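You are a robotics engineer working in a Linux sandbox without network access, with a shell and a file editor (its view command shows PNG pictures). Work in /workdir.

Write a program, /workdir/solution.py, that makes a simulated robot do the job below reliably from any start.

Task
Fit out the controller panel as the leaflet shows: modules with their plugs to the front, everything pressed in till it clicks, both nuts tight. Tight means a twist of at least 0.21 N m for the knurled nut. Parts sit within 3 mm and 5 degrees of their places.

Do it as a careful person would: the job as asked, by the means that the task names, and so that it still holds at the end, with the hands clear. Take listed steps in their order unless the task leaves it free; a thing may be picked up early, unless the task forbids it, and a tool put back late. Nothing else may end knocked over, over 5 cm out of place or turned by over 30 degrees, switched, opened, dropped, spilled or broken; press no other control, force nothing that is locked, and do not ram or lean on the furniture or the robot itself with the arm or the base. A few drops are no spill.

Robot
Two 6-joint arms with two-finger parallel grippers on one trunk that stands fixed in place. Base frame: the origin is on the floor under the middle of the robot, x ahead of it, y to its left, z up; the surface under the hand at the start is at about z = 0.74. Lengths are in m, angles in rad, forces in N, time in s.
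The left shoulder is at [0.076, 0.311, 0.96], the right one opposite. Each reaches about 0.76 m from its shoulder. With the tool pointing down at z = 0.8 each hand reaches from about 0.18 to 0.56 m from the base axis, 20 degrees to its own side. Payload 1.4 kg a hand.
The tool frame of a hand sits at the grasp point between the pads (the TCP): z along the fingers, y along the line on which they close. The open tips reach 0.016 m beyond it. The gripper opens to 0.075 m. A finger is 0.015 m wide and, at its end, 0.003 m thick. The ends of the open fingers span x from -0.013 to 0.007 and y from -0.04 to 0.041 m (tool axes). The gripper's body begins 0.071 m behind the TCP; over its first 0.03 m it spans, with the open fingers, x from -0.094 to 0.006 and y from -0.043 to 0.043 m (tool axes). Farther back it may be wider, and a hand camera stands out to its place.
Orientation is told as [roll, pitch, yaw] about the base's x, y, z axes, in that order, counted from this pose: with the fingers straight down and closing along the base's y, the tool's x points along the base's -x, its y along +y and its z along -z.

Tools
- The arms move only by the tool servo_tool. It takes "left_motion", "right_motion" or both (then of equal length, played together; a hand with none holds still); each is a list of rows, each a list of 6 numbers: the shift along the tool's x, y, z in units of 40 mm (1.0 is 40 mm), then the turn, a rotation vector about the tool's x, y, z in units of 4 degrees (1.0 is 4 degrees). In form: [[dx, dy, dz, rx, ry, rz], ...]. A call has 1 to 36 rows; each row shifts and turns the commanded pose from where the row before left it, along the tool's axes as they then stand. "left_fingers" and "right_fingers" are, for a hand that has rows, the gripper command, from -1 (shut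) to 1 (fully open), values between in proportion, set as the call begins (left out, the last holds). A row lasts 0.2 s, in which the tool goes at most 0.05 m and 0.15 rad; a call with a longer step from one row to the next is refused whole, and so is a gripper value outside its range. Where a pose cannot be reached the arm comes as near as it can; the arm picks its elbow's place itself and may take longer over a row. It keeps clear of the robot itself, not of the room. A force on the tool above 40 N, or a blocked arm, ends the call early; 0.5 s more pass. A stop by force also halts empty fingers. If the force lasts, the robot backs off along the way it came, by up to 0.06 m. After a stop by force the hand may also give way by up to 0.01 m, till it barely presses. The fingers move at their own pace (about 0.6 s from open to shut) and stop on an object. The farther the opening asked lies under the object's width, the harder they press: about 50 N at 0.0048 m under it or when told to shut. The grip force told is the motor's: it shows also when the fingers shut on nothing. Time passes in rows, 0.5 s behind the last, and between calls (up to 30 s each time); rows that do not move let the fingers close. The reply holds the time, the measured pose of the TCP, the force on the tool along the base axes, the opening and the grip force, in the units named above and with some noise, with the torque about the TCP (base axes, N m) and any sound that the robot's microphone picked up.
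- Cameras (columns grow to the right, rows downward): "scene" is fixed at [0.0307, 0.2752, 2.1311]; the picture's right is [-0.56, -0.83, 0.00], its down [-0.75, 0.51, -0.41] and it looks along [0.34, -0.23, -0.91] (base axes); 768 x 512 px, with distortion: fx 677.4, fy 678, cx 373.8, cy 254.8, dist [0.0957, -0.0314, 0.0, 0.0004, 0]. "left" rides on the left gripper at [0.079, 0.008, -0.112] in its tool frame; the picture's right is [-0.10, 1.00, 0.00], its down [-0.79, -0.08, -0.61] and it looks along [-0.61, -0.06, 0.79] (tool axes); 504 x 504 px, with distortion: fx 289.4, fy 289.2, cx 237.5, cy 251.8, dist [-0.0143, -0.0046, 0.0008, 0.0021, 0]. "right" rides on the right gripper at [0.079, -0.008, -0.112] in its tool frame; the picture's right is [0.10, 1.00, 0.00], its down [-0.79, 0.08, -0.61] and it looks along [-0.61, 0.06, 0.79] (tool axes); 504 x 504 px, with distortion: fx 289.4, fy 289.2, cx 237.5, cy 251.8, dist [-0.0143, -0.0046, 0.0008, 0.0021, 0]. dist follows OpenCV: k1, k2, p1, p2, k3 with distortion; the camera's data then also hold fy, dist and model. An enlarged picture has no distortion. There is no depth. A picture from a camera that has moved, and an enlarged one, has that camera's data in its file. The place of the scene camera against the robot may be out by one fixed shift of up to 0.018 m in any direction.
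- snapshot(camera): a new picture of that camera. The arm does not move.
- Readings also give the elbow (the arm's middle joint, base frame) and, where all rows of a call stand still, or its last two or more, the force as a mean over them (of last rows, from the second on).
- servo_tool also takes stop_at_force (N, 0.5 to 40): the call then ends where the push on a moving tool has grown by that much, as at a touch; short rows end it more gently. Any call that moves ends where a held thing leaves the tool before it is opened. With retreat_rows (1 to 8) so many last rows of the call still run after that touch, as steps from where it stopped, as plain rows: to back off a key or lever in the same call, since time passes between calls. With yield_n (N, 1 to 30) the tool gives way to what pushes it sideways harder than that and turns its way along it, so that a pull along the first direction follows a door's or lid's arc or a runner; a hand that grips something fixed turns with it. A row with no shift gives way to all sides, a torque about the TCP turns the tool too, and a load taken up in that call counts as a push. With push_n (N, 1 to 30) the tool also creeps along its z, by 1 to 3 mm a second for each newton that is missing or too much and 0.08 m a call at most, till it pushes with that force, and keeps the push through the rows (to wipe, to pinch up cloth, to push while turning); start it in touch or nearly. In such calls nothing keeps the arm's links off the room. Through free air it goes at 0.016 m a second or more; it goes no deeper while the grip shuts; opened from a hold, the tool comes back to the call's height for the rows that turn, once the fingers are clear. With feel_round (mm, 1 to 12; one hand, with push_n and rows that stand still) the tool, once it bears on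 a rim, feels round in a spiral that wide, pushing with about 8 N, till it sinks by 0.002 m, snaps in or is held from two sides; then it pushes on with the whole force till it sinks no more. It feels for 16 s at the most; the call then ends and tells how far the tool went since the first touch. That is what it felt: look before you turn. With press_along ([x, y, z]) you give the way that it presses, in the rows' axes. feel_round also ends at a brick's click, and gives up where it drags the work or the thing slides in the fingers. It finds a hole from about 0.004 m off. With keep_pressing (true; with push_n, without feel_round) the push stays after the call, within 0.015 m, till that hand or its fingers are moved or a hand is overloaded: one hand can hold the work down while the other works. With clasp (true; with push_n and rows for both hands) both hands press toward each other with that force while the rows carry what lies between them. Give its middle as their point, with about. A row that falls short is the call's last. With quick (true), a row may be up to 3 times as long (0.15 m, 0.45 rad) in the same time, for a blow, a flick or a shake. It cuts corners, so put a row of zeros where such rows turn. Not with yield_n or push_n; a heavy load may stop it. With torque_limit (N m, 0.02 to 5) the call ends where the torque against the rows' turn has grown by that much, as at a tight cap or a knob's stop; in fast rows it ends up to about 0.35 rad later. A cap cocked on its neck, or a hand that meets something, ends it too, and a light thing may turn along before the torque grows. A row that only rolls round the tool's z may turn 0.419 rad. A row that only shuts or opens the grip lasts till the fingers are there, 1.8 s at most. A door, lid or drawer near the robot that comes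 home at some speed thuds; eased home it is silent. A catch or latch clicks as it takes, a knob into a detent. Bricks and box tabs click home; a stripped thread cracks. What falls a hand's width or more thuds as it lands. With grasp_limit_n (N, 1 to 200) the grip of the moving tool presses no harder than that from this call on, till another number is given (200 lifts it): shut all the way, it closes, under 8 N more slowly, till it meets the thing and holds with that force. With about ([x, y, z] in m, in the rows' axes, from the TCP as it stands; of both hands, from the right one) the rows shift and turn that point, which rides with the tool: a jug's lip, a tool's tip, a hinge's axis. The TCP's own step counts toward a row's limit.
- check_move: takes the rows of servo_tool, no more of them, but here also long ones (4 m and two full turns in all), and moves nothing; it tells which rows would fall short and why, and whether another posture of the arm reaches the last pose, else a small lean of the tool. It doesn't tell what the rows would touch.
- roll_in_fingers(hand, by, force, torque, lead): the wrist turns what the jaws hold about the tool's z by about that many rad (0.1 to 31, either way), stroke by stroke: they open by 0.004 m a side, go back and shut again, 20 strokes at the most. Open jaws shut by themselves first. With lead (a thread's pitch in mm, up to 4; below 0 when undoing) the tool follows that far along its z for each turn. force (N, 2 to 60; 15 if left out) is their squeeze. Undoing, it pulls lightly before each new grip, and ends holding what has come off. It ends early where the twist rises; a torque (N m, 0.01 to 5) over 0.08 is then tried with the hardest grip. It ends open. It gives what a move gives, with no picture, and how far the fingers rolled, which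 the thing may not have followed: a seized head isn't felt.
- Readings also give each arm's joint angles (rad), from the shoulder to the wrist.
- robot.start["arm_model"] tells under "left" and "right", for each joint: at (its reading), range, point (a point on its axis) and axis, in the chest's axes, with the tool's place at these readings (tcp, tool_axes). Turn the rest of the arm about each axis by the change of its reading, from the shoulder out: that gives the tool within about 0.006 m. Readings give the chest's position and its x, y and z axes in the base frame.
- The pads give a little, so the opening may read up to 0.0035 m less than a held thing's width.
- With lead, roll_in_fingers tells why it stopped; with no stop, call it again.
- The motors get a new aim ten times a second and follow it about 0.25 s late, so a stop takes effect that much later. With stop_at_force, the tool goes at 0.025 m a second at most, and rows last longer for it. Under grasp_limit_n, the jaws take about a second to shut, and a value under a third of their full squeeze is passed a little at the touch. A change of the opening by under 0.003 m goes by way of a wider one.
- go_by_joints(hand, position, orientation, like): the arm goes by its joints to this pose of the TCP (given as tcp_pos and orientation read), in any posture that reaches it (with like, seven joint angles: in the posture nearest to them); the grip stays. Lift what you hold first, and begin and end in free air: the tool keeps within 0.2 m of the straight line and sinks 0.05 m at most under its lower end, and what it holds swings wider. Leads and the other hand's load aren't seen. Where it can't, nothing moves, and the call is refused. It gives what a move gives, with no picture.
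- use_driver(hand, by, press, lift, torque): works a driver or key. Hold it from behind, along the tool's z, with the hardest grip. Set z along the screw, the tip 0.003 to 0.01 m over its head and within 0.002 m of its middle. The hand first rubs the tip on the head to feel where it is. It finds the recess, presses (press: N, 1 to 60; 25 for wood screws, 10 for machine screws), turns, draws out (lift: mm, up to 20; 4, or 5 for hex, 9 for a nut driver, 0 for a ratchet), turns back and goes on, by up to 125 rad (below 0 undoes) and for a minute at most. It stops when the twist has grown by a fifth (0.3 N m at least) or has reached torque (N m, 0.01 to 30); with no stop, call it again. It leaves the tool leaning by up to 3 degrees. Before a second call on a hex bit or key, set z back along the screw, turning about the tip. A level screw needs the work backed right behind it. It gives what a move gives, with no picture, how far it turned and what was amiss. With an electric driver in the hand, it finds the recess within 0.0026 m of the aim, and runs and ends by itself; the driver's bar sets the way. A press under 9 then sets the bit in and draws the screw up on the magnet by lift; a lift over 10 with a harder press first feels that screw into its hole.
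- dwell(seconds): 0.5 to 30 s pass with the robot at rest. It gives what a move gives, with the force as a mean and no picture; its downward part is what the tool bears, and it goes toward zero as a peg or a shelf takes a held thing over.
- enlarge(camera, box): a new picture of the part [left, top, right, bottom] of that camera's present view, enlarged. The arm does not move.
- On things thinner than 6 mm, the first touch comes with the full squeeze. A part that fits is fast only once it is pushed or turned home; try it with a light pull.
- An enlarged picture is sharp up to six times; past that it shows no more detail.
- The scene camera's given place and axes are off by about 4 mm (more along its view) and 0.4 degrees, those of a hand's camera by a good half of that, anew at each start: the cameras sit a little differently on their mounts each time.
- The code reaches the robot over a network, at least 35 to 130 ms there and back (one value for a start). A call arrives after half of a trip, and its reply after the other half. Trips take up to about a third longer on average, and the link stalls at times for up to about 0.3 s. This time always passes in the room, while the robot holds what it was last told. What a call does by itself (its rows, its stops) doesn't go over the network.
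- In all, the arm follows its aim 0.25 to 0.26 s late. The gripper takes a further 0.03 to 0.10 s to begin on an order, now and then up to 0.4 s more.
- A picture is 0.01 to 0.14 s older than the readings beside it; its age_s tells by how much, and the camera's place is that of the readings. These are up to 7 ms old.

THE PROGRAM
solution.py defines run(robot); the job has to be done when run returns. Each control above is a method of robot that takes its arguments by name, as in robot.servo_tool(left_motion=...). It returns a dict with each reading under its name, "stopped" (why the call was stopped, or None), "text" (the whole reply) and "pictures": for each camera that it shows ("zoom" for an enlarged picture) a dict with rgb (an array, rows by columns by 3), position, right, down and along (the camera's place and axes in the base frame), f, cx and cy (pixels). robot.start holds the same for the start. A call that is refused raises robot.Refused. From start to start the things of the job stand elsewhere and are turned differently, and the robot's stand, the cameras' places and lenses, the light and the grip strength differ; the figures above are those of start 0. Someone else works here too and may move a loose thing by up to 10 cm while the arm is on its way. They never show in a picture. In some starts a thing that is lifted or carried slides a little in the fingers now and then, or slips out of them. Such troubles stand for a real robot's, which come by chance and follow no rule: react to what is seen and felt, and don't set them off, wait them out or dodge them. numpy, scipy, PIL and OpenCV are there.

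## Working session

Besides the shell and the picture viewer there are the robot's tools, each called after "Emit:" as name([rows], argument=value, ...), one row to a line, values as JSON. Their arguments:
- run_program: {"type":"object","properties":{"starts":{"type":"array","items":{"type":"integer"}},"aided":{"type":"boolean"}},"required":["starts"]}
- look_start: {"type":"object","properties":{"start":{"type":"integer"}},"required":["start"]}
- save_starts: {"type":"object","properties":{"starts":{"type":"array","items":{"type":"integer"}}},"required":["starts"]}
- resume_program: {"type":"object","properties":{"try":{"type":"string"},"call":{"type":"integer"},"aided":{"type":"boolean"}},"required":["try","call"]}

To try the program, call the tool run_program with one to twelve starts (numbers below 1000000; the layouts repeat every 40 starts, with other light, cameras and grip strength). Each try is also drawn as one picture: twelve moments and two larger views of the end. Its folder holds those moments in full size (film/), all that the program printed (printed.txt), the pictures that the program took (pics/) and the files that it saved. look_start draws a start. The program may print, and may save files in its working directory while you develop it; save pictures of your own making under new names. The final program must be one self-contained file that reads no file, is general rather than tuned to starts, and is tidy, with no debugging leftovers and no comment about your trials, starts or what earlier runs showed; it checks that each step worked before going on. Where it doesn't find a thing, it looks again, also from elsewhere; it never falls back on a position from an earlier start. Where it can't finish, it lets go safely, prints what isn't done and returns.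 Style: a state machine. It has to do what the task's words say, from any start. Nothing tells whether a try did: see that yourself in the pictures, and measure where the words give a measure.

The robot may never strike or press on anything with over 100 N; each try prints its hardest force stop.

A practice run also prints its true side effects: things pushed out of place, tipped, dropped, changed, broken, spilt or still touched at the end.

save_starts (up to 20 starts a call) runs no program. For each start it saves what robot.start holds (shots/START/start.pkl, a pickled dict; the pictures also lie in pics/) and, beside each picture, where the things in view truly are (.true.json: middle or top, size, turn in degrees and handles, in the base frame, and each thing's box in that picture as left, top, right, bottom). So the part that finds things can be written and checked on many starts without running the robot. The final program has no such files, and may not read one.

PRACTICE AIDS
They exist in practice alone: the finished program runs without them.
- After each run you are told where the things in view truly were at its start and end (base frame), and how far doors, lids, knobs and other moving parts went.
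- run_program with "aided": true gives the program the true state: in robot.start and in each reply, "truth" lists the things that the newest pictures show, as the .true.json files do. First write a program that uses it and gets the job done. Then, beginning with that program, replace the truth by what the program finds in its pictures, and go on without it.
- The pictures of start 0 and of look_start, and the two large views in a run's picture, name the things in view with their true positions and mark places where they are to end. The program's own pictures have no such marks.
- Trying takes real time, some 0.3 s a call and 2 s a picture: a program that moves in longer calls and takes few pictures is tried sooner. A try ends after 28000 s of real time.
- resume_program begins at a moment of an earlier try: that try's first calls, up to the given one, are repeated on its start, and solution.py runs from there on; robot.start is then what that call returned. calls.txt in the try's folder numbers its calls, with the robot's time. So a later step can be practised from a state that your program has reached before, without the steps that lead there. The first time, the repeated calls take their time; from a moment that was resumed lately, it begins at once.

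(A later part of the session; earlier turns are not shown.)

View /workdir/v/a.png

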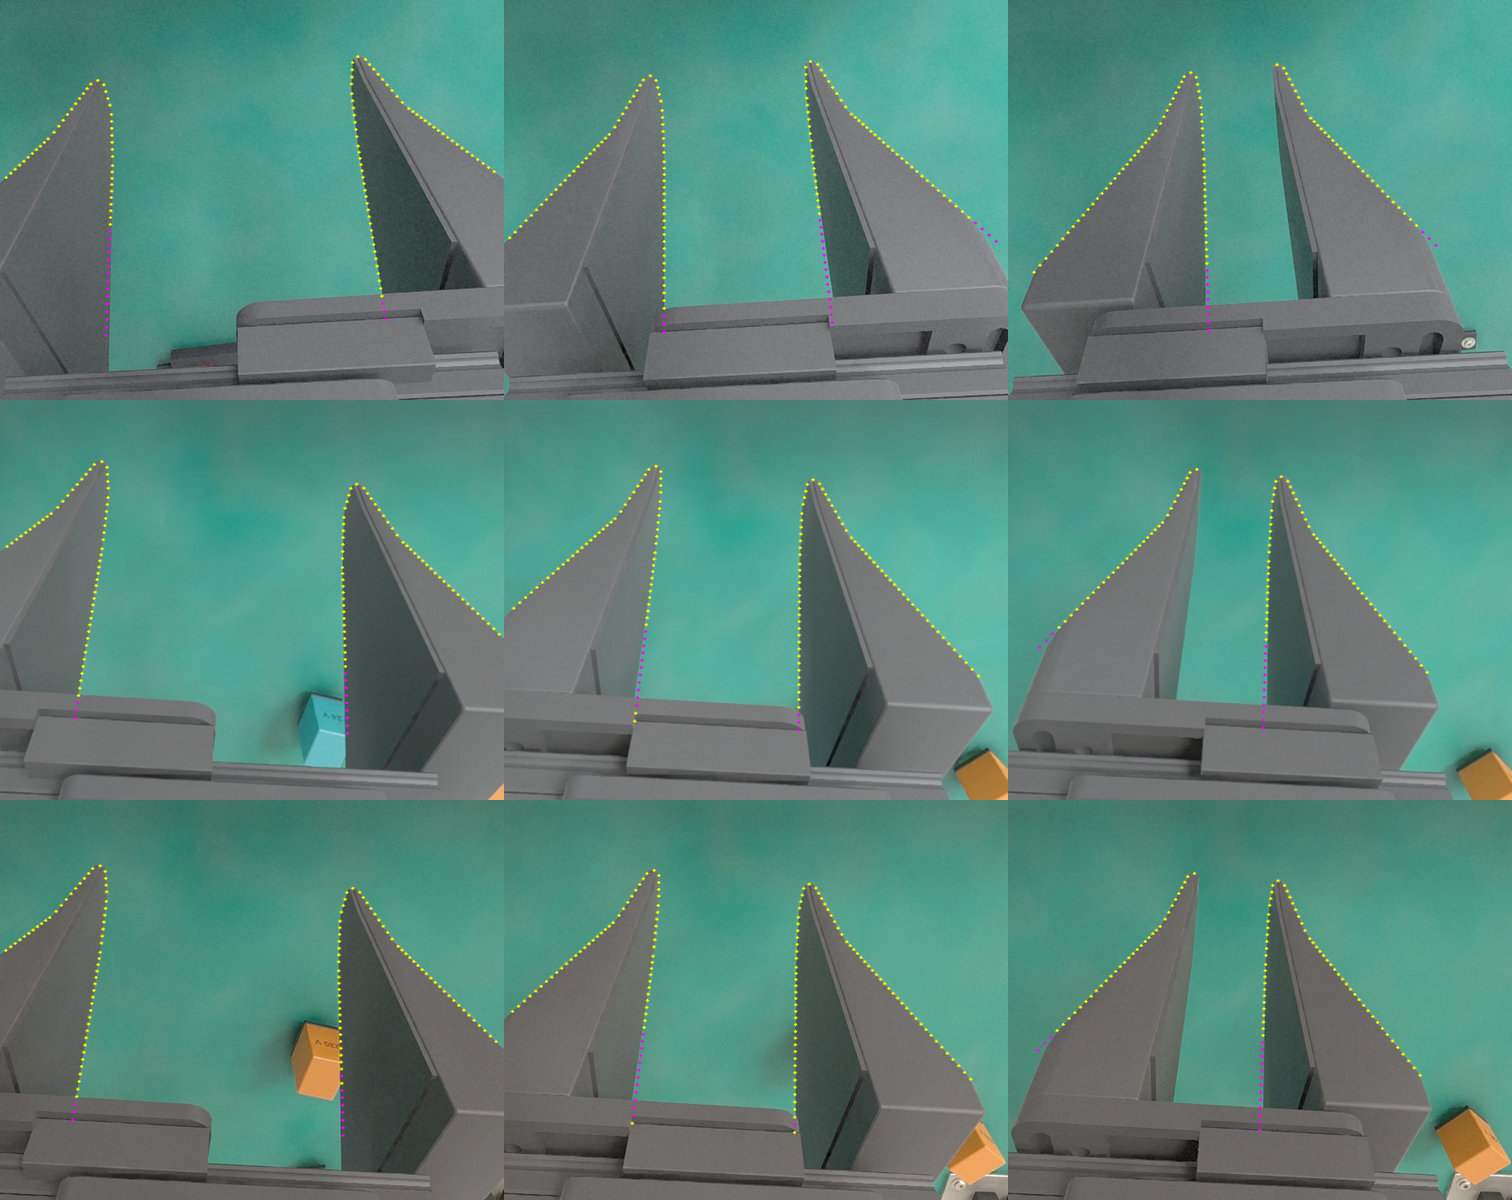

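```bash
cd /workdir; ls; cat src/a_geo.py src/b_vis.py
```

```text
ana1.py
ba0.py
ba1.py
ba2.py
ba3.py
bal.py
dev.py
fing0.py
fing1.py
kin.py
lib0.py
lib1.py
mont.py
pics
plot.py
runs
shots
sid.py
sid2.py
solution.py
src
start0
v
import itertools

import cv2
import numpy as np
from scipy import ndimage
from scipy.spatial import ConvexHull
from scipy.spatial.transform import Rotation

MM = 1e-3
DEG = np.pi / 180
TABLE_Z = 0.74
UP = np.array([0.0, 0.0, 1.0])
TOOL_DOWN = np.diag([-1.0, 1.0, -1.0])
HANDS = ("left", "right")


# ---------------------------------------------------------------- poses

def unit(v):
    v = np.asarray(v, float)
    return v / np.maximum(np.linalg.norm(v, axis=-1, keepdims=True), 1e-12)


def turn(rotvec):
    return cv2.Rodrigues(np.asarray(rotvec, float))[0]


def turn_of(R):
    return Rotation.from_matrix(R).as_rotvec()


def frame(p=(0, 0, 0), R=None):
    T = np.eye(4)
    T[:3, 3] = p
    if R is not None:
        T[:3, :3] = R
    return T


def shift(x=0.0, y=0.0, z=0.0):
    """A shift given in millimetres."""
    return frame(np.array([x, y, z]) * MM)


def yawed(angle):
    return frame(R=turn(UP * angle))


def leaning(yaw, lean):
    """Tool turn with the closing line level and the tips leaning away from the camera."""
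    return frame(R=turn(UP * yaw) @ turn([0, -lean, 0]) @ TOOL_DOWN)


def inv(T):
    return frame(-T[:3, :3].T @ T[:3, 3], T[:3, :3].T)


def apply(T, points):
    return np.asarray(points) @ T[:3, :3].T + T[:3, 3]


def nudged(T, step, pivot=None):
    """T shifted by step[:3] and turned by step[3:] about the pivot (outer axes)."""
    pivot = T[:3, 3] if pivot is None else pivot
    R = turn(step[3:])
    return frame(pivot + step[:3] + R @ (T[:3, 3] - pivot), R @ T[:3, :3])


def gap(T, goal):
    """The step that nudges T onto the goal."""
    return np.r_[goal[:3, 3] - T[:3, 3], turn_of(goal[:3, :3] @ T[:3, :3].T)]


def yaw_of(T):
    return np.arctan2(T[1, 0] - T[0, 1], T[0, 0] + T[1, 1])


def tilt_of(T):
    return np.arccos(np.clip(T[2, 2], -1, 1))


def wrapped(angle, period=2 * np.pi):
    return (angle + period / 2) % period - period / 2


# ---------------------------------------------------------------- shapes

class Shape:
    """A rigid thing made of convex solids and of outlines on their faces (given in mm)."""

    def __init__(self):
        self.solids = []
        self.edges = []
        self._table = None

    def prism(self, outline, z0, z1, colour, radius=0.0, smooth=False, creases=True):
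        """An upright prism over a counter-clockwise outline; without a colour it only hides and blocks."""
        outline = np.asarray(outline, float)
        low = np.c_[outline, np.full(len(outline), z0)] * MM
        high = np.c_[outline, np.full(len(outline), z1)] * MM
        along = np.roll(low, -1, 0) - low
        sides = unit(np.c_[along[:, 1], -along[:, 0], along[:, 2]])
        normals = np.vstack([sides, UP, -UP])
        offsets = np.r_[(sides * low).sum(1), z1 * MM, -z0 * MM]
        self.solids.append((normals, offsets, np.vstack([low, high])))
        if colour is not None:
            for i in range(len(outline)):
                j = (i + 1) % len(outline)
                self.edge(high[i], high[j], sides[i], UP, colour, radius, creases)
                self.edge(low[i], low[j], sides[i], -UP, colour, radius, creases)
                self.edge(low[j], high[j], sides[i], sides[j], colour,
                          0 if smooth else radius, creases and not smooth)
        return self

    def box(self, x, y, z, colour, **look):
        return self.prism(rectangle(x, y), z[0], z[1], colour, **look)

    def hull(self, points):
        points = np.asarray(points, float) * MM
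        planes = np.unique(ConvexHull(points).equations.round(7), axis=0)
        self.solids.append((planes[:, :3], -planes[:, 3], points))
        return self

    def opening(self, outline, z, colour):
        """The rim of a hole in an upward face of the given colour."""
        rim = np.c_[outline, np.full(len(outline), z)] * MM
        for a, b in zip(rim, np.roll(rim, -1, 0)):
            self.edge(b, a, UP, UP, colour, 0, True)
        return self

    def edge(self, a, b, face, other_face, colour, radius, crease):
        self.edges.append(np.r_[a, b, face, other_face, colour, radius * MM, crease])
        self._table = None

    @property
    def table(self):
        if self._table is None:
            self._table = np.array(self.edges, float)
        return self._table

    @property
    def corners(self):
        return np.vstack([solid[2] for solid in self.solids])

    def hides(self, eye, points, slack=0.0):
        """Which of the points lie behind or inside a solid, seen from the eye (own axes)."""
        rays = points - eye
        hidden = np.zeros(len(points), bool)
        for normals, offsets, _ in self.solids:
            room = offsets + slack - normals @ eye
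            rate = rays @ normals.T
            reach = room / np.where(np.abs(rate) < 1e-12, 1e-12, rate)
            enter = np.where(rate < 0, reach, 0).max(1)
            leave = np.where(rate >= 0, reach, 1).min(1)
            hidden |= (enter < leave) & (enter < 1)
        return hidden

    def distance(self, points):
        """A lower bound of each point's distance from the solids (own axes)."""
        return np.min([(points @ n.T - d).max(1) for n, d, _ in self.solids], axis=0)


def rectangle(x, y):
    return np.array([[x[0], y[0]], [x[1], y[0]], [x[1], y[1]], [x[0], y[1]]], float)


def polygon(x, y, radius, sides=20, phase=0.0):
    angle = phase + np.arange(sides) * 2 * np.pi / sides
    return np.c_[x + radius * np.cos(angle), y + radius * np.sin(angle)]


def around(middle, half):
    return middle - half, middle + half


# ---------------------------------------------------------------- pictures

class Picture:
    """A camera picture with its lens and its pose."""

    def __init__(self, shot, pose=None):
        self.rgb = np.asarray(shot["rgb"], np.float32)
        axes = np.array([shot["right"], shot["down"], shot["along"]], float).T
        self.pose = frame(shot["position"], Rotation.from_matrix(axes).as_matrix()) if pose is None else pose
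        self.focal = np.array([shot["f"], shot.get("fy", shot["f"])], float)
        self.centre = np.array([shot["cx"], shot["cy"]], float)
        self.dist = np.array(shot.get("dist", np.zeros(5)), float)
        self.size = np.array(self.rgb.shape[1::-1])

    @property
    def eye(self):
        return self.pose[:3, 3]

    def project(self, points):
        """Pixels of the points; those behind the camera land far outside."""
        local = (np.asarray(points) - self.eye) @ self.pose[:3, :3]
        xy = local[..., :2] / np.maximum(local[..., 2:], 1e-3)
        x, y = xy[..., 0], xy[..., 1]
        r2 = np.minimum(x * x + y * y, 1.8)
        k1, k2, p1, p2, k3 = self.dist
        gain = 1 + r2 * (k1 + r2 * (k2 + r2 * k3))
        x0, y0 = np.clip(x, -1.3, 1.3), np.clip(y, -1.3, 1.3)
        bent = np.stack([x * gain + 2 * p1 * x0 * y0 + p2 * (r2 + 2 * x0 * x0),
                         y * gain + 2 * p2 * x0 * y0 + p1 * (r2 + 2 * y0 * y0)], -1)
        return np.where(local[..., 2:] > 0.01, bent * self.focal + self.centre, -1e4)

    def rays(self, pixels):
        matrix = np.array([[self.focal[0], 0, self.centre[0]], [0, self.focal[1], self.centre[1]], [0, 0, 1]])
        xy = cv2.undistortPoints(np.asarray(pixels, float).reshape(-1, 1, 2), matrix, self.dist)[:, 0]
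        return unit(np.c_[xy, np.ones(len(xy))] @ self.pose[:3, :3].T)

    def inside(self, pixels, margin=3):
        return ((pixels > margin) & (pixels < self.size - 1 - margin)).all(-1)

    def sample(self, pixels, image=None):
        flat = np.asarray(pixels, np.float32).reshape(-1, 2)
        count = len(flat)
        flat = np.vstack([flat, np.zeros((-count % 1024 or (count == 0) * 1024, 2), np.float32)])
        image = self.rgb if image is None else image
        out = cv2.remap(image, flat.reshape(-1, 1024, 2), None, cv2.INTER_LINEAR, borderMode=cv2.BORDER_REPLICATE)
        return out.reshape((-1,) + image.shape[2:])[:count].reshape(np.shape(pixels)[:-1] + image.shape[2:])


def likeness(seen, colour):
    """How well (0 to 1) a seen colour fits a paint under unknown shading."""
    colour = np.asarray(colour, np.float32)
    shade = np.clip((seen * colour).sum(-1) / (colour * colour).sum(-1), 0.3, 1.45)
    miss = np.linalg.norm(seen - shade[..., None] * colour, axis=-1)
    return 1 / (1 + (miss / (14 + 0.17 * np.linalg.norm(seen, axis=-1))) ** 4)


class Outline:
    """Points along those edges of a shape that a picture should show."""

    def __init__(self, picture, shape, pose, others=(), spacing=7.0, limit=700):
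        self.picture = picture
        table = shape.table
        eye = apply(inv(pose), picture.eye)
        sight = unit(eye - (table[:, :3] + table[:, 3:6]) / 2)
        facing = np.c_[(table[:, 6:9] * sight).sum(1), (table[:, 9:12] * sight).sum(1)]
        rim = (facing.max(1) > 0) & (facing.min(1) <= 0)
        crease = (facing.min(1) > 0.08) & (table[:, 16] > 0)
        ends = picture.project(apply(pose, table[:, :6].reshape(-1, 2, 3)))
        length = np.minimum(np.linalg.norm(ends[:, 1] - ends[:, 0], axis=1), 1500)
        counts = np.where(rim | crease, np.maximum(np.round(length / spacing - 0.3), length > 2.5), 0).astype(int)
        edge = np.repeat(np.arange(len(table)), counts)
        share = (np.arange(len(edge)) - np.repeat(np.cumsum(counts) - counts, counts) + 0.7) / (counts[edge] + 0.4)
        points = self.points_on(table, edge, share, rim[edge], eye)
        keep = np.flatnonzero(picture.inside(picture.project(apply(pose, points)), 4))
        keep = keep[np.linspace(0, len(keep) - 1, min(len(keep), 2 * limit)).astype(int)]
        near = points[keep] + unit(eye - points[keep]) * (0.4 * MM + 3 * table[edge[keep], 15:16])
        shown = ~shape.hides(eye, near, -0.05 * MM)
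        for other, other_pose, slack in others:
            back = inv(other_pose)
            shown &= ~other.hides(apply(back, picture.eye), apply(back @ pose, near), slack)
        keep = keep[shown]
        keep = keep[np.linspace(0, len(keep) - 1, min(len(keep), limit)).astype(int)]
        self.edge, self.share, self.rim, self.points = edge[keep], share[keep], rim[edge[keep]], points[keep]
        row = table[self.edge]
        self.colour = row[:, 12:15]
        self.trust = np.where(self.rim | (row[:, 15] == 0), 1.0, 0.4)
        self.span = np.minimum(length[self.edge] / np.maximum(counts[self.edge], 1), spacing)
        along = unit(row[:, 3:6] - row[:, :3])
        self.pixels = picture.project(apply(pose, self.points))
        self.along = unit(picture.project(apply(pose, self.points + along * 1e-4)) - self.pixels)
        self.normal = self.along[:, ::-1] * [1, -1]
        outward = np.where(self.rim[:, None], row[:, 6:9] + row[:, 9:12], np.cross(along, row[:, 6:9]))
        side = ((picture.project(apply(pose, self.points + outward * 1e-4)) - self.pixels) * self.normal).sum(1)
        self.normal *= np.where(side < 0, -1, 1)[:, None]

    @staticmethod
    def points_on(table, edge, share, rim, eye):
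        row = table[edge]
        points = row[:, :3] + (row[:, 3:6] - row[:, :3]) * share[:, None]
        corner = row[:, 6:9] + row[:, 9:12]
        grazed = unit(np.cross(row[:, 3:6] - row[:, :3], points - eye))
        grazed *= np.sign((grazed * corner).sum(1))[:, None]
        return points + row[:, 15:16] * (np.where(rim[:, None], grazed, unit(corner)) - corner)

    def __len__(self):
        return len(self.points)

    def measure(self, reach, blur):
        """Finds up to three colour steps across the outline at each point."""
        steps = np.arange(-reach - 5, reach + 6)
        slide = np.linspace(-0.4, 0.4, 5)[None, :, None] * self.span[:, None, None] * self.along[:, None, :]
        grid = (self.pixels[:, None, :] + slide)[:, None] + steps[None, :, None, None] * self.normal[:, None, None, :]
        profile = self.picture.sample(grid).mean(2)
        slope = np.linalg.norm(ndimage.gaussian_filter1d(profile, blur, axis=1, order=1), axis=2)
        level = ndimage.gaussian_filter1d(np.linalg.norm(profile, axis=2), 2.5, axis=1)
        contrast = slope / (level + 90)
        strength = contrast ** 2 / (contrast ** 2 + 0.012 ** 2) * (0.55 + np.minimum(contrast / 0.2, 0.45))
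        strength *= np.roll(likeness(profile, self.colour[:, None, :]), 3, axis=1)
        peak = (slope >= np.roll(slope, 1, 1)) & (slope > np.roll(slope, -1, 1)) & (np.abs(steps) <= reach)
        strength *= peak & self.picture.inside(grid[:, :, 2], 1)
        best = np.argsort(-strength, axis=1)[:, :3].clip(1, len(steps) - 2)
        before, at, after = (np.take_along_axis(slope, best + k, 1) for k in (-1, 0, 1))
        fine = np.clip(0.5 * (before - after) / np.minimum(before - 2 * at + after, -1e-6), -0.5, 0.5)
        self.offsets = steps[best] + fine
        self.strength = np.take_along_axis(strength, best, 1)

    def match(self, pose, width):
        """Each point's miss (px) to its likeliest colour step, and that step's weight."""
        moved = ((self.picture.project(apply(pose, self.points)) - self.pixels) * self.normal).sum(1)
        miss = self.offsets - moved[:, None]
        weight = self.strength / (1 + (miss / width) ** 2) ** 2
        best = weight.argmax(1)[:, None]
        return np.take_along_axis(miss, best, 1)[:, 0], np.take_along_axis(weight, best, 1)[:, 0]

    def slopes(self, pose, pivot):
        """How each point moves across the outline (px) as the pose is nudged."""
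        points = apply(pose, self.points)
        here = self.picture.project(points)
        by_shift = np.stack([((self.picture.project(points + d) - here) * self.normal).sum(1)
                             for d in np.eye(3) * 1e-5], 1) / 1e-5
        return np.c_[by_shift, np.cross(points - pivot, by_shift)]


class Fit:
    """A pose found in pictures: with the share of its outline that was met, and its uncertainty."""

    def __init__(self, pose, score=0.0, count=0, spread=None):
        self.pose, self.score, self.count, self.spread = pose, score, count, spread


def firmness(shifts, turns, axes=None):
    """The information matrix of a guess good to so many mm and degrees along the given axes."""
    sigma = np.r_[np.broadcast_to(shifts, 3) * MM, np.broadcast_to(turns, 3) * DEG]
    both = np.kron(np.eye(2), np.eye(3) if axes is None else axes)
    return both @ np.diag(sigma ** -2.0) @ both.T


def fit_pose(pictures, shape, start, prior, others=(), reaches=(10, 5, 3), guess=None, pivot=None):
    """Draws a shape's edges onto the colour steps of the pictures, held near the guess by the prior."""
    guess = start if guess is None else guess
    anchor = np.zeros(3) if pivot is None else apply(inv(guess), pivot)
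    pose = start
    for reach in reaches:
        outlines = [o for o in (Outline(p, shape, pose, others) for p in pictures) if len(o)]
        if sum(map(len, outlines)) < 12:
            return Fit(pose)
        for outline in outlines:
            outline.measure(reach, 1.0 if reach < 8 else 1.3)
        for width in np.geomspace(0.8 * reach, max(1.0, 0.2 * reach), 6):
            centre = apply(pose, anchor)
            away = np.r_[apply(guess, anchor) - centre, gap(pose, guess)[3:]]
            normal, pull = prior.copy(), prior @ away
            for outline in outlines:
                miss, weight = outline.match(pose, width)
                slopes = outline.slopes(pose, centre)
                weighted = slopes.T * (weight * outline.trust / (1.0 + 0.5 * width ** 2))
                normal += weighted @ slopes
                pull += weighted @ miss
            pose = nudged(pose, np.linalg.solve(normal, pull), centre)
    met = np.concatenate([np.minimum(o.match(pose, 1.8)[1] / 0.45, 1) * o.trust for o in outlines])
    score = met.sum() / sum(o.trust.sum() for o in outlines)
    return Fit(pose, score, len(met), np.sqrt(np.diag(np.linalg.inv(normal))))


def sweep(picture, shape, poses, radius, others=(), keep=3):
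    """Slides each of the poses across the picture by up to radius px; gives the best matching ones."""
    scale = max(1.0, radius / 22)
    smooth = cv2.GaussianBlur(picture.rgb, (0, 0), 1.1 * scale)
    level = np.linalg.norm(smooth, axis=2)[..., None] + 90
    dx, dy = (cv2.Sobel(smooth, cv2.CV_32F, *d, scale=scale / 8) / level for d in ((1, 0), (0, 1)))
    tensor = np.dstack([(dx * dx).sum(2), (dx * dy).sum(2), (dy * dy).sum(2)])
    ticks = np.arange(-radius, radius + 0.1, 1.5 * scale)
    slides = np.stack(np.meshgrid(ticks, ticks), -1)
    paints, found = {}, []
    for pose in poses:
        outline = Outline(picture, shape, pose, others, limit=220)
        if len(outline) < 12:
            continue
        spots = outline.pixels + slides[:, :, None, :]
        nx, ny = outline.normal.T
        t = picture.sample(spots, tensor)
        across = t[..., 0] * nx * nx + 2 * t[..., 1] * nx * ny + t[..., 2] * ny * ny
        vote = np.maximum(3 * across - 2 * (t[..., 0] + t[..., 2]), 0)
        vote = np.sqrt(vote / (vote + 0.035 ** 2)) * picture.inside(spots, 0)
        for colour in np.unique(outline.colour, axis=0):
            if tuple(colour) not in paints:
                paints[tuple(colour)] = likeness(smooth, colour).astype(np.float32)
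            own = (outline.colour == colour).all(1)
            inner = spots[:, :, own] - outline.normal[own] * (1.5 + 1.5 * scale)
            vote[:, :, own] *= picture.sample(inner, paints[tuple(colour)])
        score = (vote * outline.trust).sum(2) / (outline.trust.sum() + 8)
        middle = apply(pose, outline.points.mean(0))
        pixel = picture.project(middle)
        peaks = np.argwhere(score == ndimage.maximum_filter(score, 7))
        for row, column in sorted(peaks, key=lambda at: -score[tuple(at)])[:keep]:
            was, now = picture.rays([pixel, pixel + slides[row, column]])
            found.append((score[row, column], pose, was, now))
    return sorted(found, key=lambda entry: -entry[0])[:keep]


def swung(picture, pose, was, now):
    """The pose after a turn about the eye that takes one ray to the other."""
    return nudged(pose, np.r_[0, 0, 0, np.cross(was, now)], picture.eye)


def slid(picture, pose, was, now):
    """The pose after a shift across the view that takes it from one ray to the other."""
    return nudged(pose, np.r_[(now - was) * np.linalg.norm(pose[:3, 3] - picture.eye), 0, 0, 0])
```

```bash
cd /workdir; cat dev.py bal.py ba1.py kin.py lib0.py lib1.py
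```

```text
import json, pickle, glob, os, time, sys
_src=''.join(open(f).read() for f in sorted(glob.glob('/workdir/src/[a-y]_*.py')))
exec(compile(_src,'ALL','exec'))
open('/workdir/v/ALL.py','w').write(_src)
from mont import mont
np.set_printoptions(precision=2,suppress=True,linewidth=200)
def load(path):
    c=json.load(open(path+'.json')); c['rgb']=cv2.imread(path+'.png')[:,:,::-1]; return c
def overlay(pic,items,scale=1,gain=1.0):
    im=np.clip(255*(pic.rgb[:,:,::-1]/255)**gain,0,255).astype(np.uint8).copy()
    if scale!=1: im=cv2.resize(im,None,fx=scale,fy=scale,interpolation=cv2.INTER_CUBIC)
    for it in items:
        shape,pose=it[:2]; others=it[2] if len(it)>2 else ()
        o=Outline(pic,shape,pose,others)
        if not len(o): continue
        o.measure(3,1.0); m,w=o.match(pose,1.8)
        for p,ww in zip(o.pixels,w):
            cv2.circle(im,tuple((((p+.5)*scale-.5)*16).round().astype(int).tolist()),14,(0,255,255) if ww>.3 else (255,0,255),-1,cv2.LINE_AA,4)
    return im
def pr(T): return np.r_[T[:3,3]*1e3,turn_of(T[:3,:3])/DEG]
def mmdeg(v): return np.r_[v[:3]*1e3,v[3:]/DEG]
from dev import *
def bundle(make,P,free,views,reaches=(8,6,4,3,3,2),prior_mm=3.,verbose=True,pose_prior=None):
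    """views: list of dict(pics, pose, others)"""
    P=dict(P);P0=dict(P)
    for reach in reaches:
        S=make(P)
        T=[make({**P,k:P[k]+.05}).table for k in free]
        outs=[]
        for v in views:
            os_=[Outline(p,S,v['pose'],v['others']) for p in v['pics']]
            os_=[o for o in os_ if len(o)]
            for o in os_:
                o.sc=max(1,o.picture.focal[0]/500)
                o.measure(int(round(reach*o.sc)),1.0 if o.sc<1.5 else 1.3)
                eye=apply(inv(v['pose']),o.picture.eye)
                o.dP=np.stack([(Outline.points_on(t,o.edge,o.share,o.rim,eye)-o.points)/.05 for t in T],2)
            outs.append(os_)
        n=len(free);N=n+6*len(views)
        for width in np.geomspace(.7*reach,max(.8,.25*reach),4):
            H=np.zeros((N,N));g=np.zeros(N)
            H[:n,:n]=np.eye(n)/prior_mm**2; g[:n]=[(P0[k]-P[k])/prior_mm**2 for k in free]
            rs=[]
            for i,(v,os_) in enumerate(zip(views,outs)):
                sl=np.r_[np.arange(n),n+6*i+np.arange(6)]
                H[n+6*i:n+6*i+6,n+6*i:n+6*i+6]+=v.get('prior',firmness(30,10))
                if 'guess' in v: g[n+6*i:n+6*i+6]+=v['prior']@gap(v['pose'],v['guess'])
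                for o in os_:
                    m,w=o.match(v['pose'],width*o.sc**.5); J=o.slopes(v['pose'],v['pose'][:3,3])
                    Jp=np.einsum('nk,nkp->np',J[:,:3]@v['pose'][:3,:3],o.dP)
                    J=np.c_[Jp,J];W=J.T*(w*o.trust)
                    H[np.ix_(sl,sl)]+=W@J; g[sl]+=W@m; rs.append(m[w>.2])
            d=np.linalg.solve(H,g)
            for k,x in zip(free,d): P[k]+=x
            for i,(v,os_) in enumerate(zip(views,outs)):
                v['pose']=nudged(v['pose'],d[n+6*i:n+6*i+6])
                for o in os_: o.points=o.points+o.dP@d[:n]
        if verbose: print(reach,'rms',np.concatenate(rs).std().round(2),len(np.concatenate(rs)),sum(len(o) for a in outs for o in a))
    sd=np.sqrt(np.diag(np.linalg.inv(H)))[:n]
    print(' '.join(f'{k}={P[k]:.2f}({s:.2f})' for k,s in zip(free,sd)))
    return P
from dev import *
BLACK=(48,48,52);SOCK=(75,72,72);PLATE=(185,180,165);TGREY=(160,160,155);TBLUE=(50,90,180);STEEL=(150,155,150)
P={'pt':3,'rx0': 8.8, 'rx1': 75.9, 'ry': 84.1, 'rz': 15.5, 'bx': 42.9, 'bhx': 20.5, 'bhy': 11.1,'bp':31, 'sx': -46.2, 'sy': 97.2, 'sp': 30.4, 'shx': 22.5, 'shy': 13.0, 'sz': 19.8, 'sl': 6.7, 'slh': 8.8,'slw':1.2, 'fx': -46.5, 'fy': -71.9, 'fp': 26.0, 'fhx': 19.7, 'fhy': 7.8, 'fz': 21.7, 'f0': 3.6, 'f1': 12.5,'fw':1., 'tx0': 21.8, 'tx1': 65.1, 'ty0': 101.3, 'ty1': 138.1, 'tz': 28.6, 'ux': -45.6, 'uy1': 129.0, 'uy2': -25.3, 'uh': 55.2, 'uz': 79.3,'ur':4,'hr':7.5, 'phx': 83.5, 'phy': 153.3,'px':0}
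def panel(P):
    g=type('o',(),P); s=Shape()
    s.box(around(g.px,g.phx),around(0,g.phy),(0,g.pt),PLATE,creases=False)
    s.box((g.rx0,g.rx1),around(0,g.ry),(g.pt,g.rz),BLACK)
    for i in range(5): s.opening(rectangle(around(g.bx,g.bhx),around((2-i)*g.bp,g.bhy)),g.rz,BLACK)
    for i in range(4):
        y=g.sy-i*g.sp; s.box(around(g.sx,g.shx),around(y,g.shy),(g.pt,g.sz),SOCK)
        for k in (-1,1): s.opening(rectangle(around(g.sx,g.slh),around(y+k*g.sl,g.slw)),g.sz,SOCK)
    for i in range(3):
        y=g.fy-i*g.fp; s.box(around(g.fx,g.fhx),around(y,g.fhy),(g.pt,g.fz),BLACK)
        for k in (-1,1): s.opening(rectangle(sorted((g.fx+k*g.f0,g.fx+k*g.f1)),around(y,g.fw)),g.fz,BLACK)
    m=g.ty0+(g.ty1-g.ty0)*2/3
    for k in (-1,1):
        s.box((g.tx0,g.tx1),sorted((k*g.ty0,k*m)),(g.pt,g.tz),TGREY); s.box((g.tx0,g.tx1),sorted((k*m,k*g.ty1)),(g.pt,g.tz),TBLUE)
    for y in (g.uy1,g.uy2):
        s.prism(polygon(g.ux,y,g.hr,6,HEXPH),g.pt,g.uh,STEEL); s.prism(polygon(g.ux,y,g.ur,16),g.uh,g.uz,(190,190,195),smooth=True,creases=False)
    return s
HEXPH=0
D='runs/004_start0/pics/'
T0=frame([.575,.028,.74])
CAMT=frame([.079,0,-.112])
def grip(pic,h):
    s=Shape()
    for k in (-1,1): s.hull([(x,k*y,z) for x,y,z in [(8,36,18),(-12,36,18),(8,42,18),(-12,42,18),(8,36,-71),(-95,36,-71),(8,75,-71),(-95,75,-71)]])
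    s.box((-95,8),(-76,76),(-200,-66),None)
    return s
MOUNT={h:frame([.079,.008*k,-.112],Rotation.from_matrix(np.array([[-.0965*k,.9953,0],[-.7888,-.0765*k,-.6099],[-.607,-.0589*k,.7925]]).T).as_matrix()) for h,k in (('left',1),('right',-1))}
def others(pic,h): return [(grip(pic,h),pic.pose@inv(MOUNT[h]),1*MM)]
if __name__=='__main__':
    groups=[('left',['011_left','012_zoom','013_zoom']),('left',['015_left','016_zoom','017_zoom']),('left',['021_left','022_zoom','023_zoom']),('left',['025_left','026_zoom','027_zoom']),('right',['050_right','051_zoom','052_zoom']),('right',['044_right','045_zoom']),('right',['031_right']),('right',['040_right'])]
    S=panel(P); ims=[]; out=[]
    for h,g in groups:
        pics=[Picture(load(D+n)) for n in g]; p=pics[0]; O=others(p,h)
        t=time.time()
        poses=[nudged(T0,np.r_[0,0,0,p.pose[:3,2]*a*DEG],p.eye) for a in (-6,-3,0,3,6)]
        c=sweep(p,S,poses,55,O)
        fits=[fit_pose([p],S,swung(p,*e[1:]),firmness(20,6),O,guess=T0,pivot=p.eye,reaches=(14,8,4,3)) for e in c]
        f=max(fits,key=lambda f:f.score)
        print(g[0],[round(e[0],2) for e in c],[round(f.score,2) for f in fits],mmdeg(gap(p.pose,T0@inv(f.pose)@p.pose)),round(time.time()-t,2))
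        ims.append(overlay(p,[(S,f.pose,O)],gain=.7)); out.append((h,g,f.pose))
    pickle.dump(out,open('v/ba1.pkl','wb'))
    mont(ims,4,'v/a.png')
import numpy as np, pickle
from scipy.spatial.transform import Rotation as Rot
from scipy.optimize import least_squares
R0=np.diag([-1.,1,-1])
def rpy2R(o): return Rot.from_euler('xyz',o).as_matrix()@R0
def R2rpy(R): return Rot.from_matrix(R@R0).as_euler('xyz')
IDX=[0,1,3,4,5,6]
class Arm:
    def __init__(s,m,chest=(0,0,.96)):
        s.q0=np.array(m['at'])[IDX]; s.rng=np.array(m['range'])[IDX]
        s.P=np.array(m['point'])[IDX]+chest; s.A=np.array(m['axis'])[IDX]; s.A/=np.linalg.norm(s.A,axis=1)[:,None]
        s.t=np.array(m['tcp'])+chest; s.R=Rot.from_matrix(np.array(m['tool_axes']).T).as_matrix()
    def fk(s,q,full=False):
        R=np.eye(3);t=np.zeros(3);P=[];A=[]
        for i in range(6):
            p=R@s.P[i]+t;a=R@s.A[i];P.append(p);A.append(a)
            r=Rot.from_rotvec(a*(q[i]-s.q0[i])).as_matrix()
            R=r@R;t=r@(t-p)+p
        if full: return R@s.t+t,R@s.R,np.array(P),np.array(A)
        return R@s.t+t,R@s.R
    def jac(s,q):
        p,R,P,A=s.fk(q,True)
        return np.vstack([np.cross(A,p-P).T,A.T])
    def ik(s,p,R,q=None):
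        q=s.q0.copy() if q is None else q.copy()
        for it in range(60):
            pp,RR,P,A=s.fk(q,True)
            e=np.r_[p-pp,.2*Rot.from_matrix(R@RR.T).as_rotvec()]
            if np.linalg.norm(e)<1e-5: break
            J=np.vstack([np.cross(A,pp-P).T,.2*A.T])
            d=np.linalg.solve(J.T@J+1e-4*np.eye(6),J.T@e)
            d*=min(1,.3/np.abs(d).max())
            q=np.clip(q+d,s.rng[:,0],s.rng[:,1])
        return q,np.linalg.norm(e)
def arms(start=0):
    d=pickle.load(open(f'/workdir/shots/{start}/start.pkl','rb'))
    return {h:Arm(d['arm_model'][h]) for h in ('left','right')}
def pose(yaw,lean):
    return Rot.from_euler('z',yaw,degrees=True).as_matrix()@Rot.from_euler('y',-lean,degrees=True).as_matrix()@R0
import numpy as np, pickle, time
from scipy.spatial.transform import Rotation as Rot
R0=np.diag([-1.,1,-1])
def rpy2R(o): return Rot.from_euler('xyz',o).as_matrix()@R0
def R2rpy(R): return Rot.from_matrix(R@R0).as_euler('xyz')
def pose(yaw,lean):
    return Rot.from_euler('z',yaw,degrees=True).as_matrix()@Rot.from_euler('y',-lean,degrees=True).as_matrix()@R0
LOG=[]
def brief(r,h):
    return f"t={r['t']} p={r[h+'_tcp_pos']} o={r[h+'_orientation']} F={r[h+'_wrist_force']} op={r[h+'_opening']} ff={r[h+'_finger_force']} stop={r['stopped']}"
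def rows(p0,R0_,p1,R1,step=.03,turn=.12):
    rv=Rot.from_matrix(R0_.T@R1).as_rotvec()
    n=int(max(1,np.ceil(np.linalg.norm(p1-p0)/step),np.ceil(np.linalg.norm(rv)/turn)))
    out=[];R=R0_
    for i in range(n):
        out.append(list(R.T@(p1-p0)/n/.04)+list(rv/n/np.radians(4)))
        R=R@Rot.from_rotvec(rv/n).as_matrix()
    return out
import numpy as np, pickle, time
from scipy.spatial.transform import Rotation as Rot
R0=np.diag([-1.,1,-1])
def rpy2R(o): return Rot.from_euler('xyz',o).as_matrix()@R0
def R2rpy(R): return Rot.from_matrix(R@R0).as_euler('xyz')
def pose(yaw,lean):
    return Rot.from_euler('z',yaw,degrees=True).as_matrix()@Rot.from_euler('y',-lean,degrees=True).as_matrix()@R0
LOG=[]
def brief(r,h):
    return f"t={r['t']} p={r[h+'_tcp_pos']} o={r[h+'_orientation']} F={r[h+'_wrist_force']} op={r[h+'_opening']} ff={r[h+'_finger_force']} stop={r['stopped']}"
def rows(p0,R0_,p1,R1,step=.03,turn=.12):
    rv=Rot.from_matrix(R0_.T@R1).as_rotvec()
    n=int(max(1,np.ceil(np.linalg.norm(p1-p0)/step),np.ceil(np.linalg.norm(rv)/turn)))
    out=[];R=R0_
    for i in range(n):
        out.append(list(R.T@(p1-p0)/n/.04)+list(rv/n/np.radians(4)))
        R=R@Rot.from_rotvec(rv/n).as_matrix()
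    return out
IDX=[0,1,3,4,5,6]
class Arm:
    def __init__(s,m,chest=(0,0,.96)):
        s.q0=np.array(m['at'])[IDX]; s.rng=np.array(m['range'])[IDX]
        s.P=np.array(m['point'])[IDX]+chest; s.A=np.array(m['axis'])[IDX]; s.A/=np.linalg.norm(s.A,axis=1)[:,None]
        s.t=np.array(m['tcp'])+chest; s.R=Rot.from_matrix(np.array(m['tool_axes']).T).as_matrix()
    def fk(s,q,full=False):
        R=np.eye(3);t=np.zeros(3);P=[];A=[]
        for i in range(6):
            p=R@s.P[i]+t;a=R@s.A[i];P.append(p);A.append(a)
            r=Rot.from_rotvec(a*(q[i]-s.q0[i])).as_matrix()
            R=r@R;t=r@(t-p)+p
        if full: return R@s.t+t,R@s.R,np.array(P),np.array(A)
        return R@s.t+t,R@s.R
    def jac(s,q):
        p,R,P,A=s.fk(q,True)
        return np.vstack([np.cross(A,p-P).T,A.T])
    def ik(s,p,R,q=None):
        q=s.q0.copy() if q is None else q.copy()
        for it in range(60):
            pp,RR,P,A=s.fk(q,True)
            e=np.r_[p-pp,.2*Rot.from_matrix(R@RR.T).as_rotvec()]
            if np.linalg.norm(e)<1e-5: break
            J=np.vstack([np.cross(A,pp-P).T,.2*A.T])
            d=np.linalg.solve(J.T@J+1e-4*np.eye(6),J.T@e)
            d*=min(1,.3/np.abs(d).max())
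            q=np.clip(q+d,s.rng[:,0],s.rng[:,1])
        return q,np.linalg.norm(e)

class X:
    def __init__(s,robot):
        s.robot=robot; r=robot.start; s.r=r; s.rec=[]; s.last={}
        s.cmd={h:(np.array(r[h+'_tcp_pos']),rpy2R(r[h+'_orientation'])) for h in ('left','right')}
        s.A={h:Arm(r['arm_model'][h]) for h in s.cmd}
        s.rec.append(('start',{k:v for k,v in r.items() if k!='pictures'}))
    def go(s,h,p,R,still=0,**k):
        p=np.array(p,float)
        r=s.robot.servo_tool(**{h+'_motion':rows(*s.cmd[h],p,R)+[[0]*6]*still},**k)
        s.cmd[h]=(p,R); s.r=r
        s.rec.append(('move',h,p,R,r)); return r
    def snap(s,h):
        c=s.robot.snapshot(camera=h)['pictures'][h]; s.last[h]=c
        s.rec.append(('pic',h,c)); return c
    def zoom(s,h,b):
        c=s.robot.enlarge(camera=h,box=b)['pictures']['zoom']
        s.rec.append(('zoom',h,c)); return c
    def save(s): pickle.dump(s.rec,open('rec.pkl','wb'))
```

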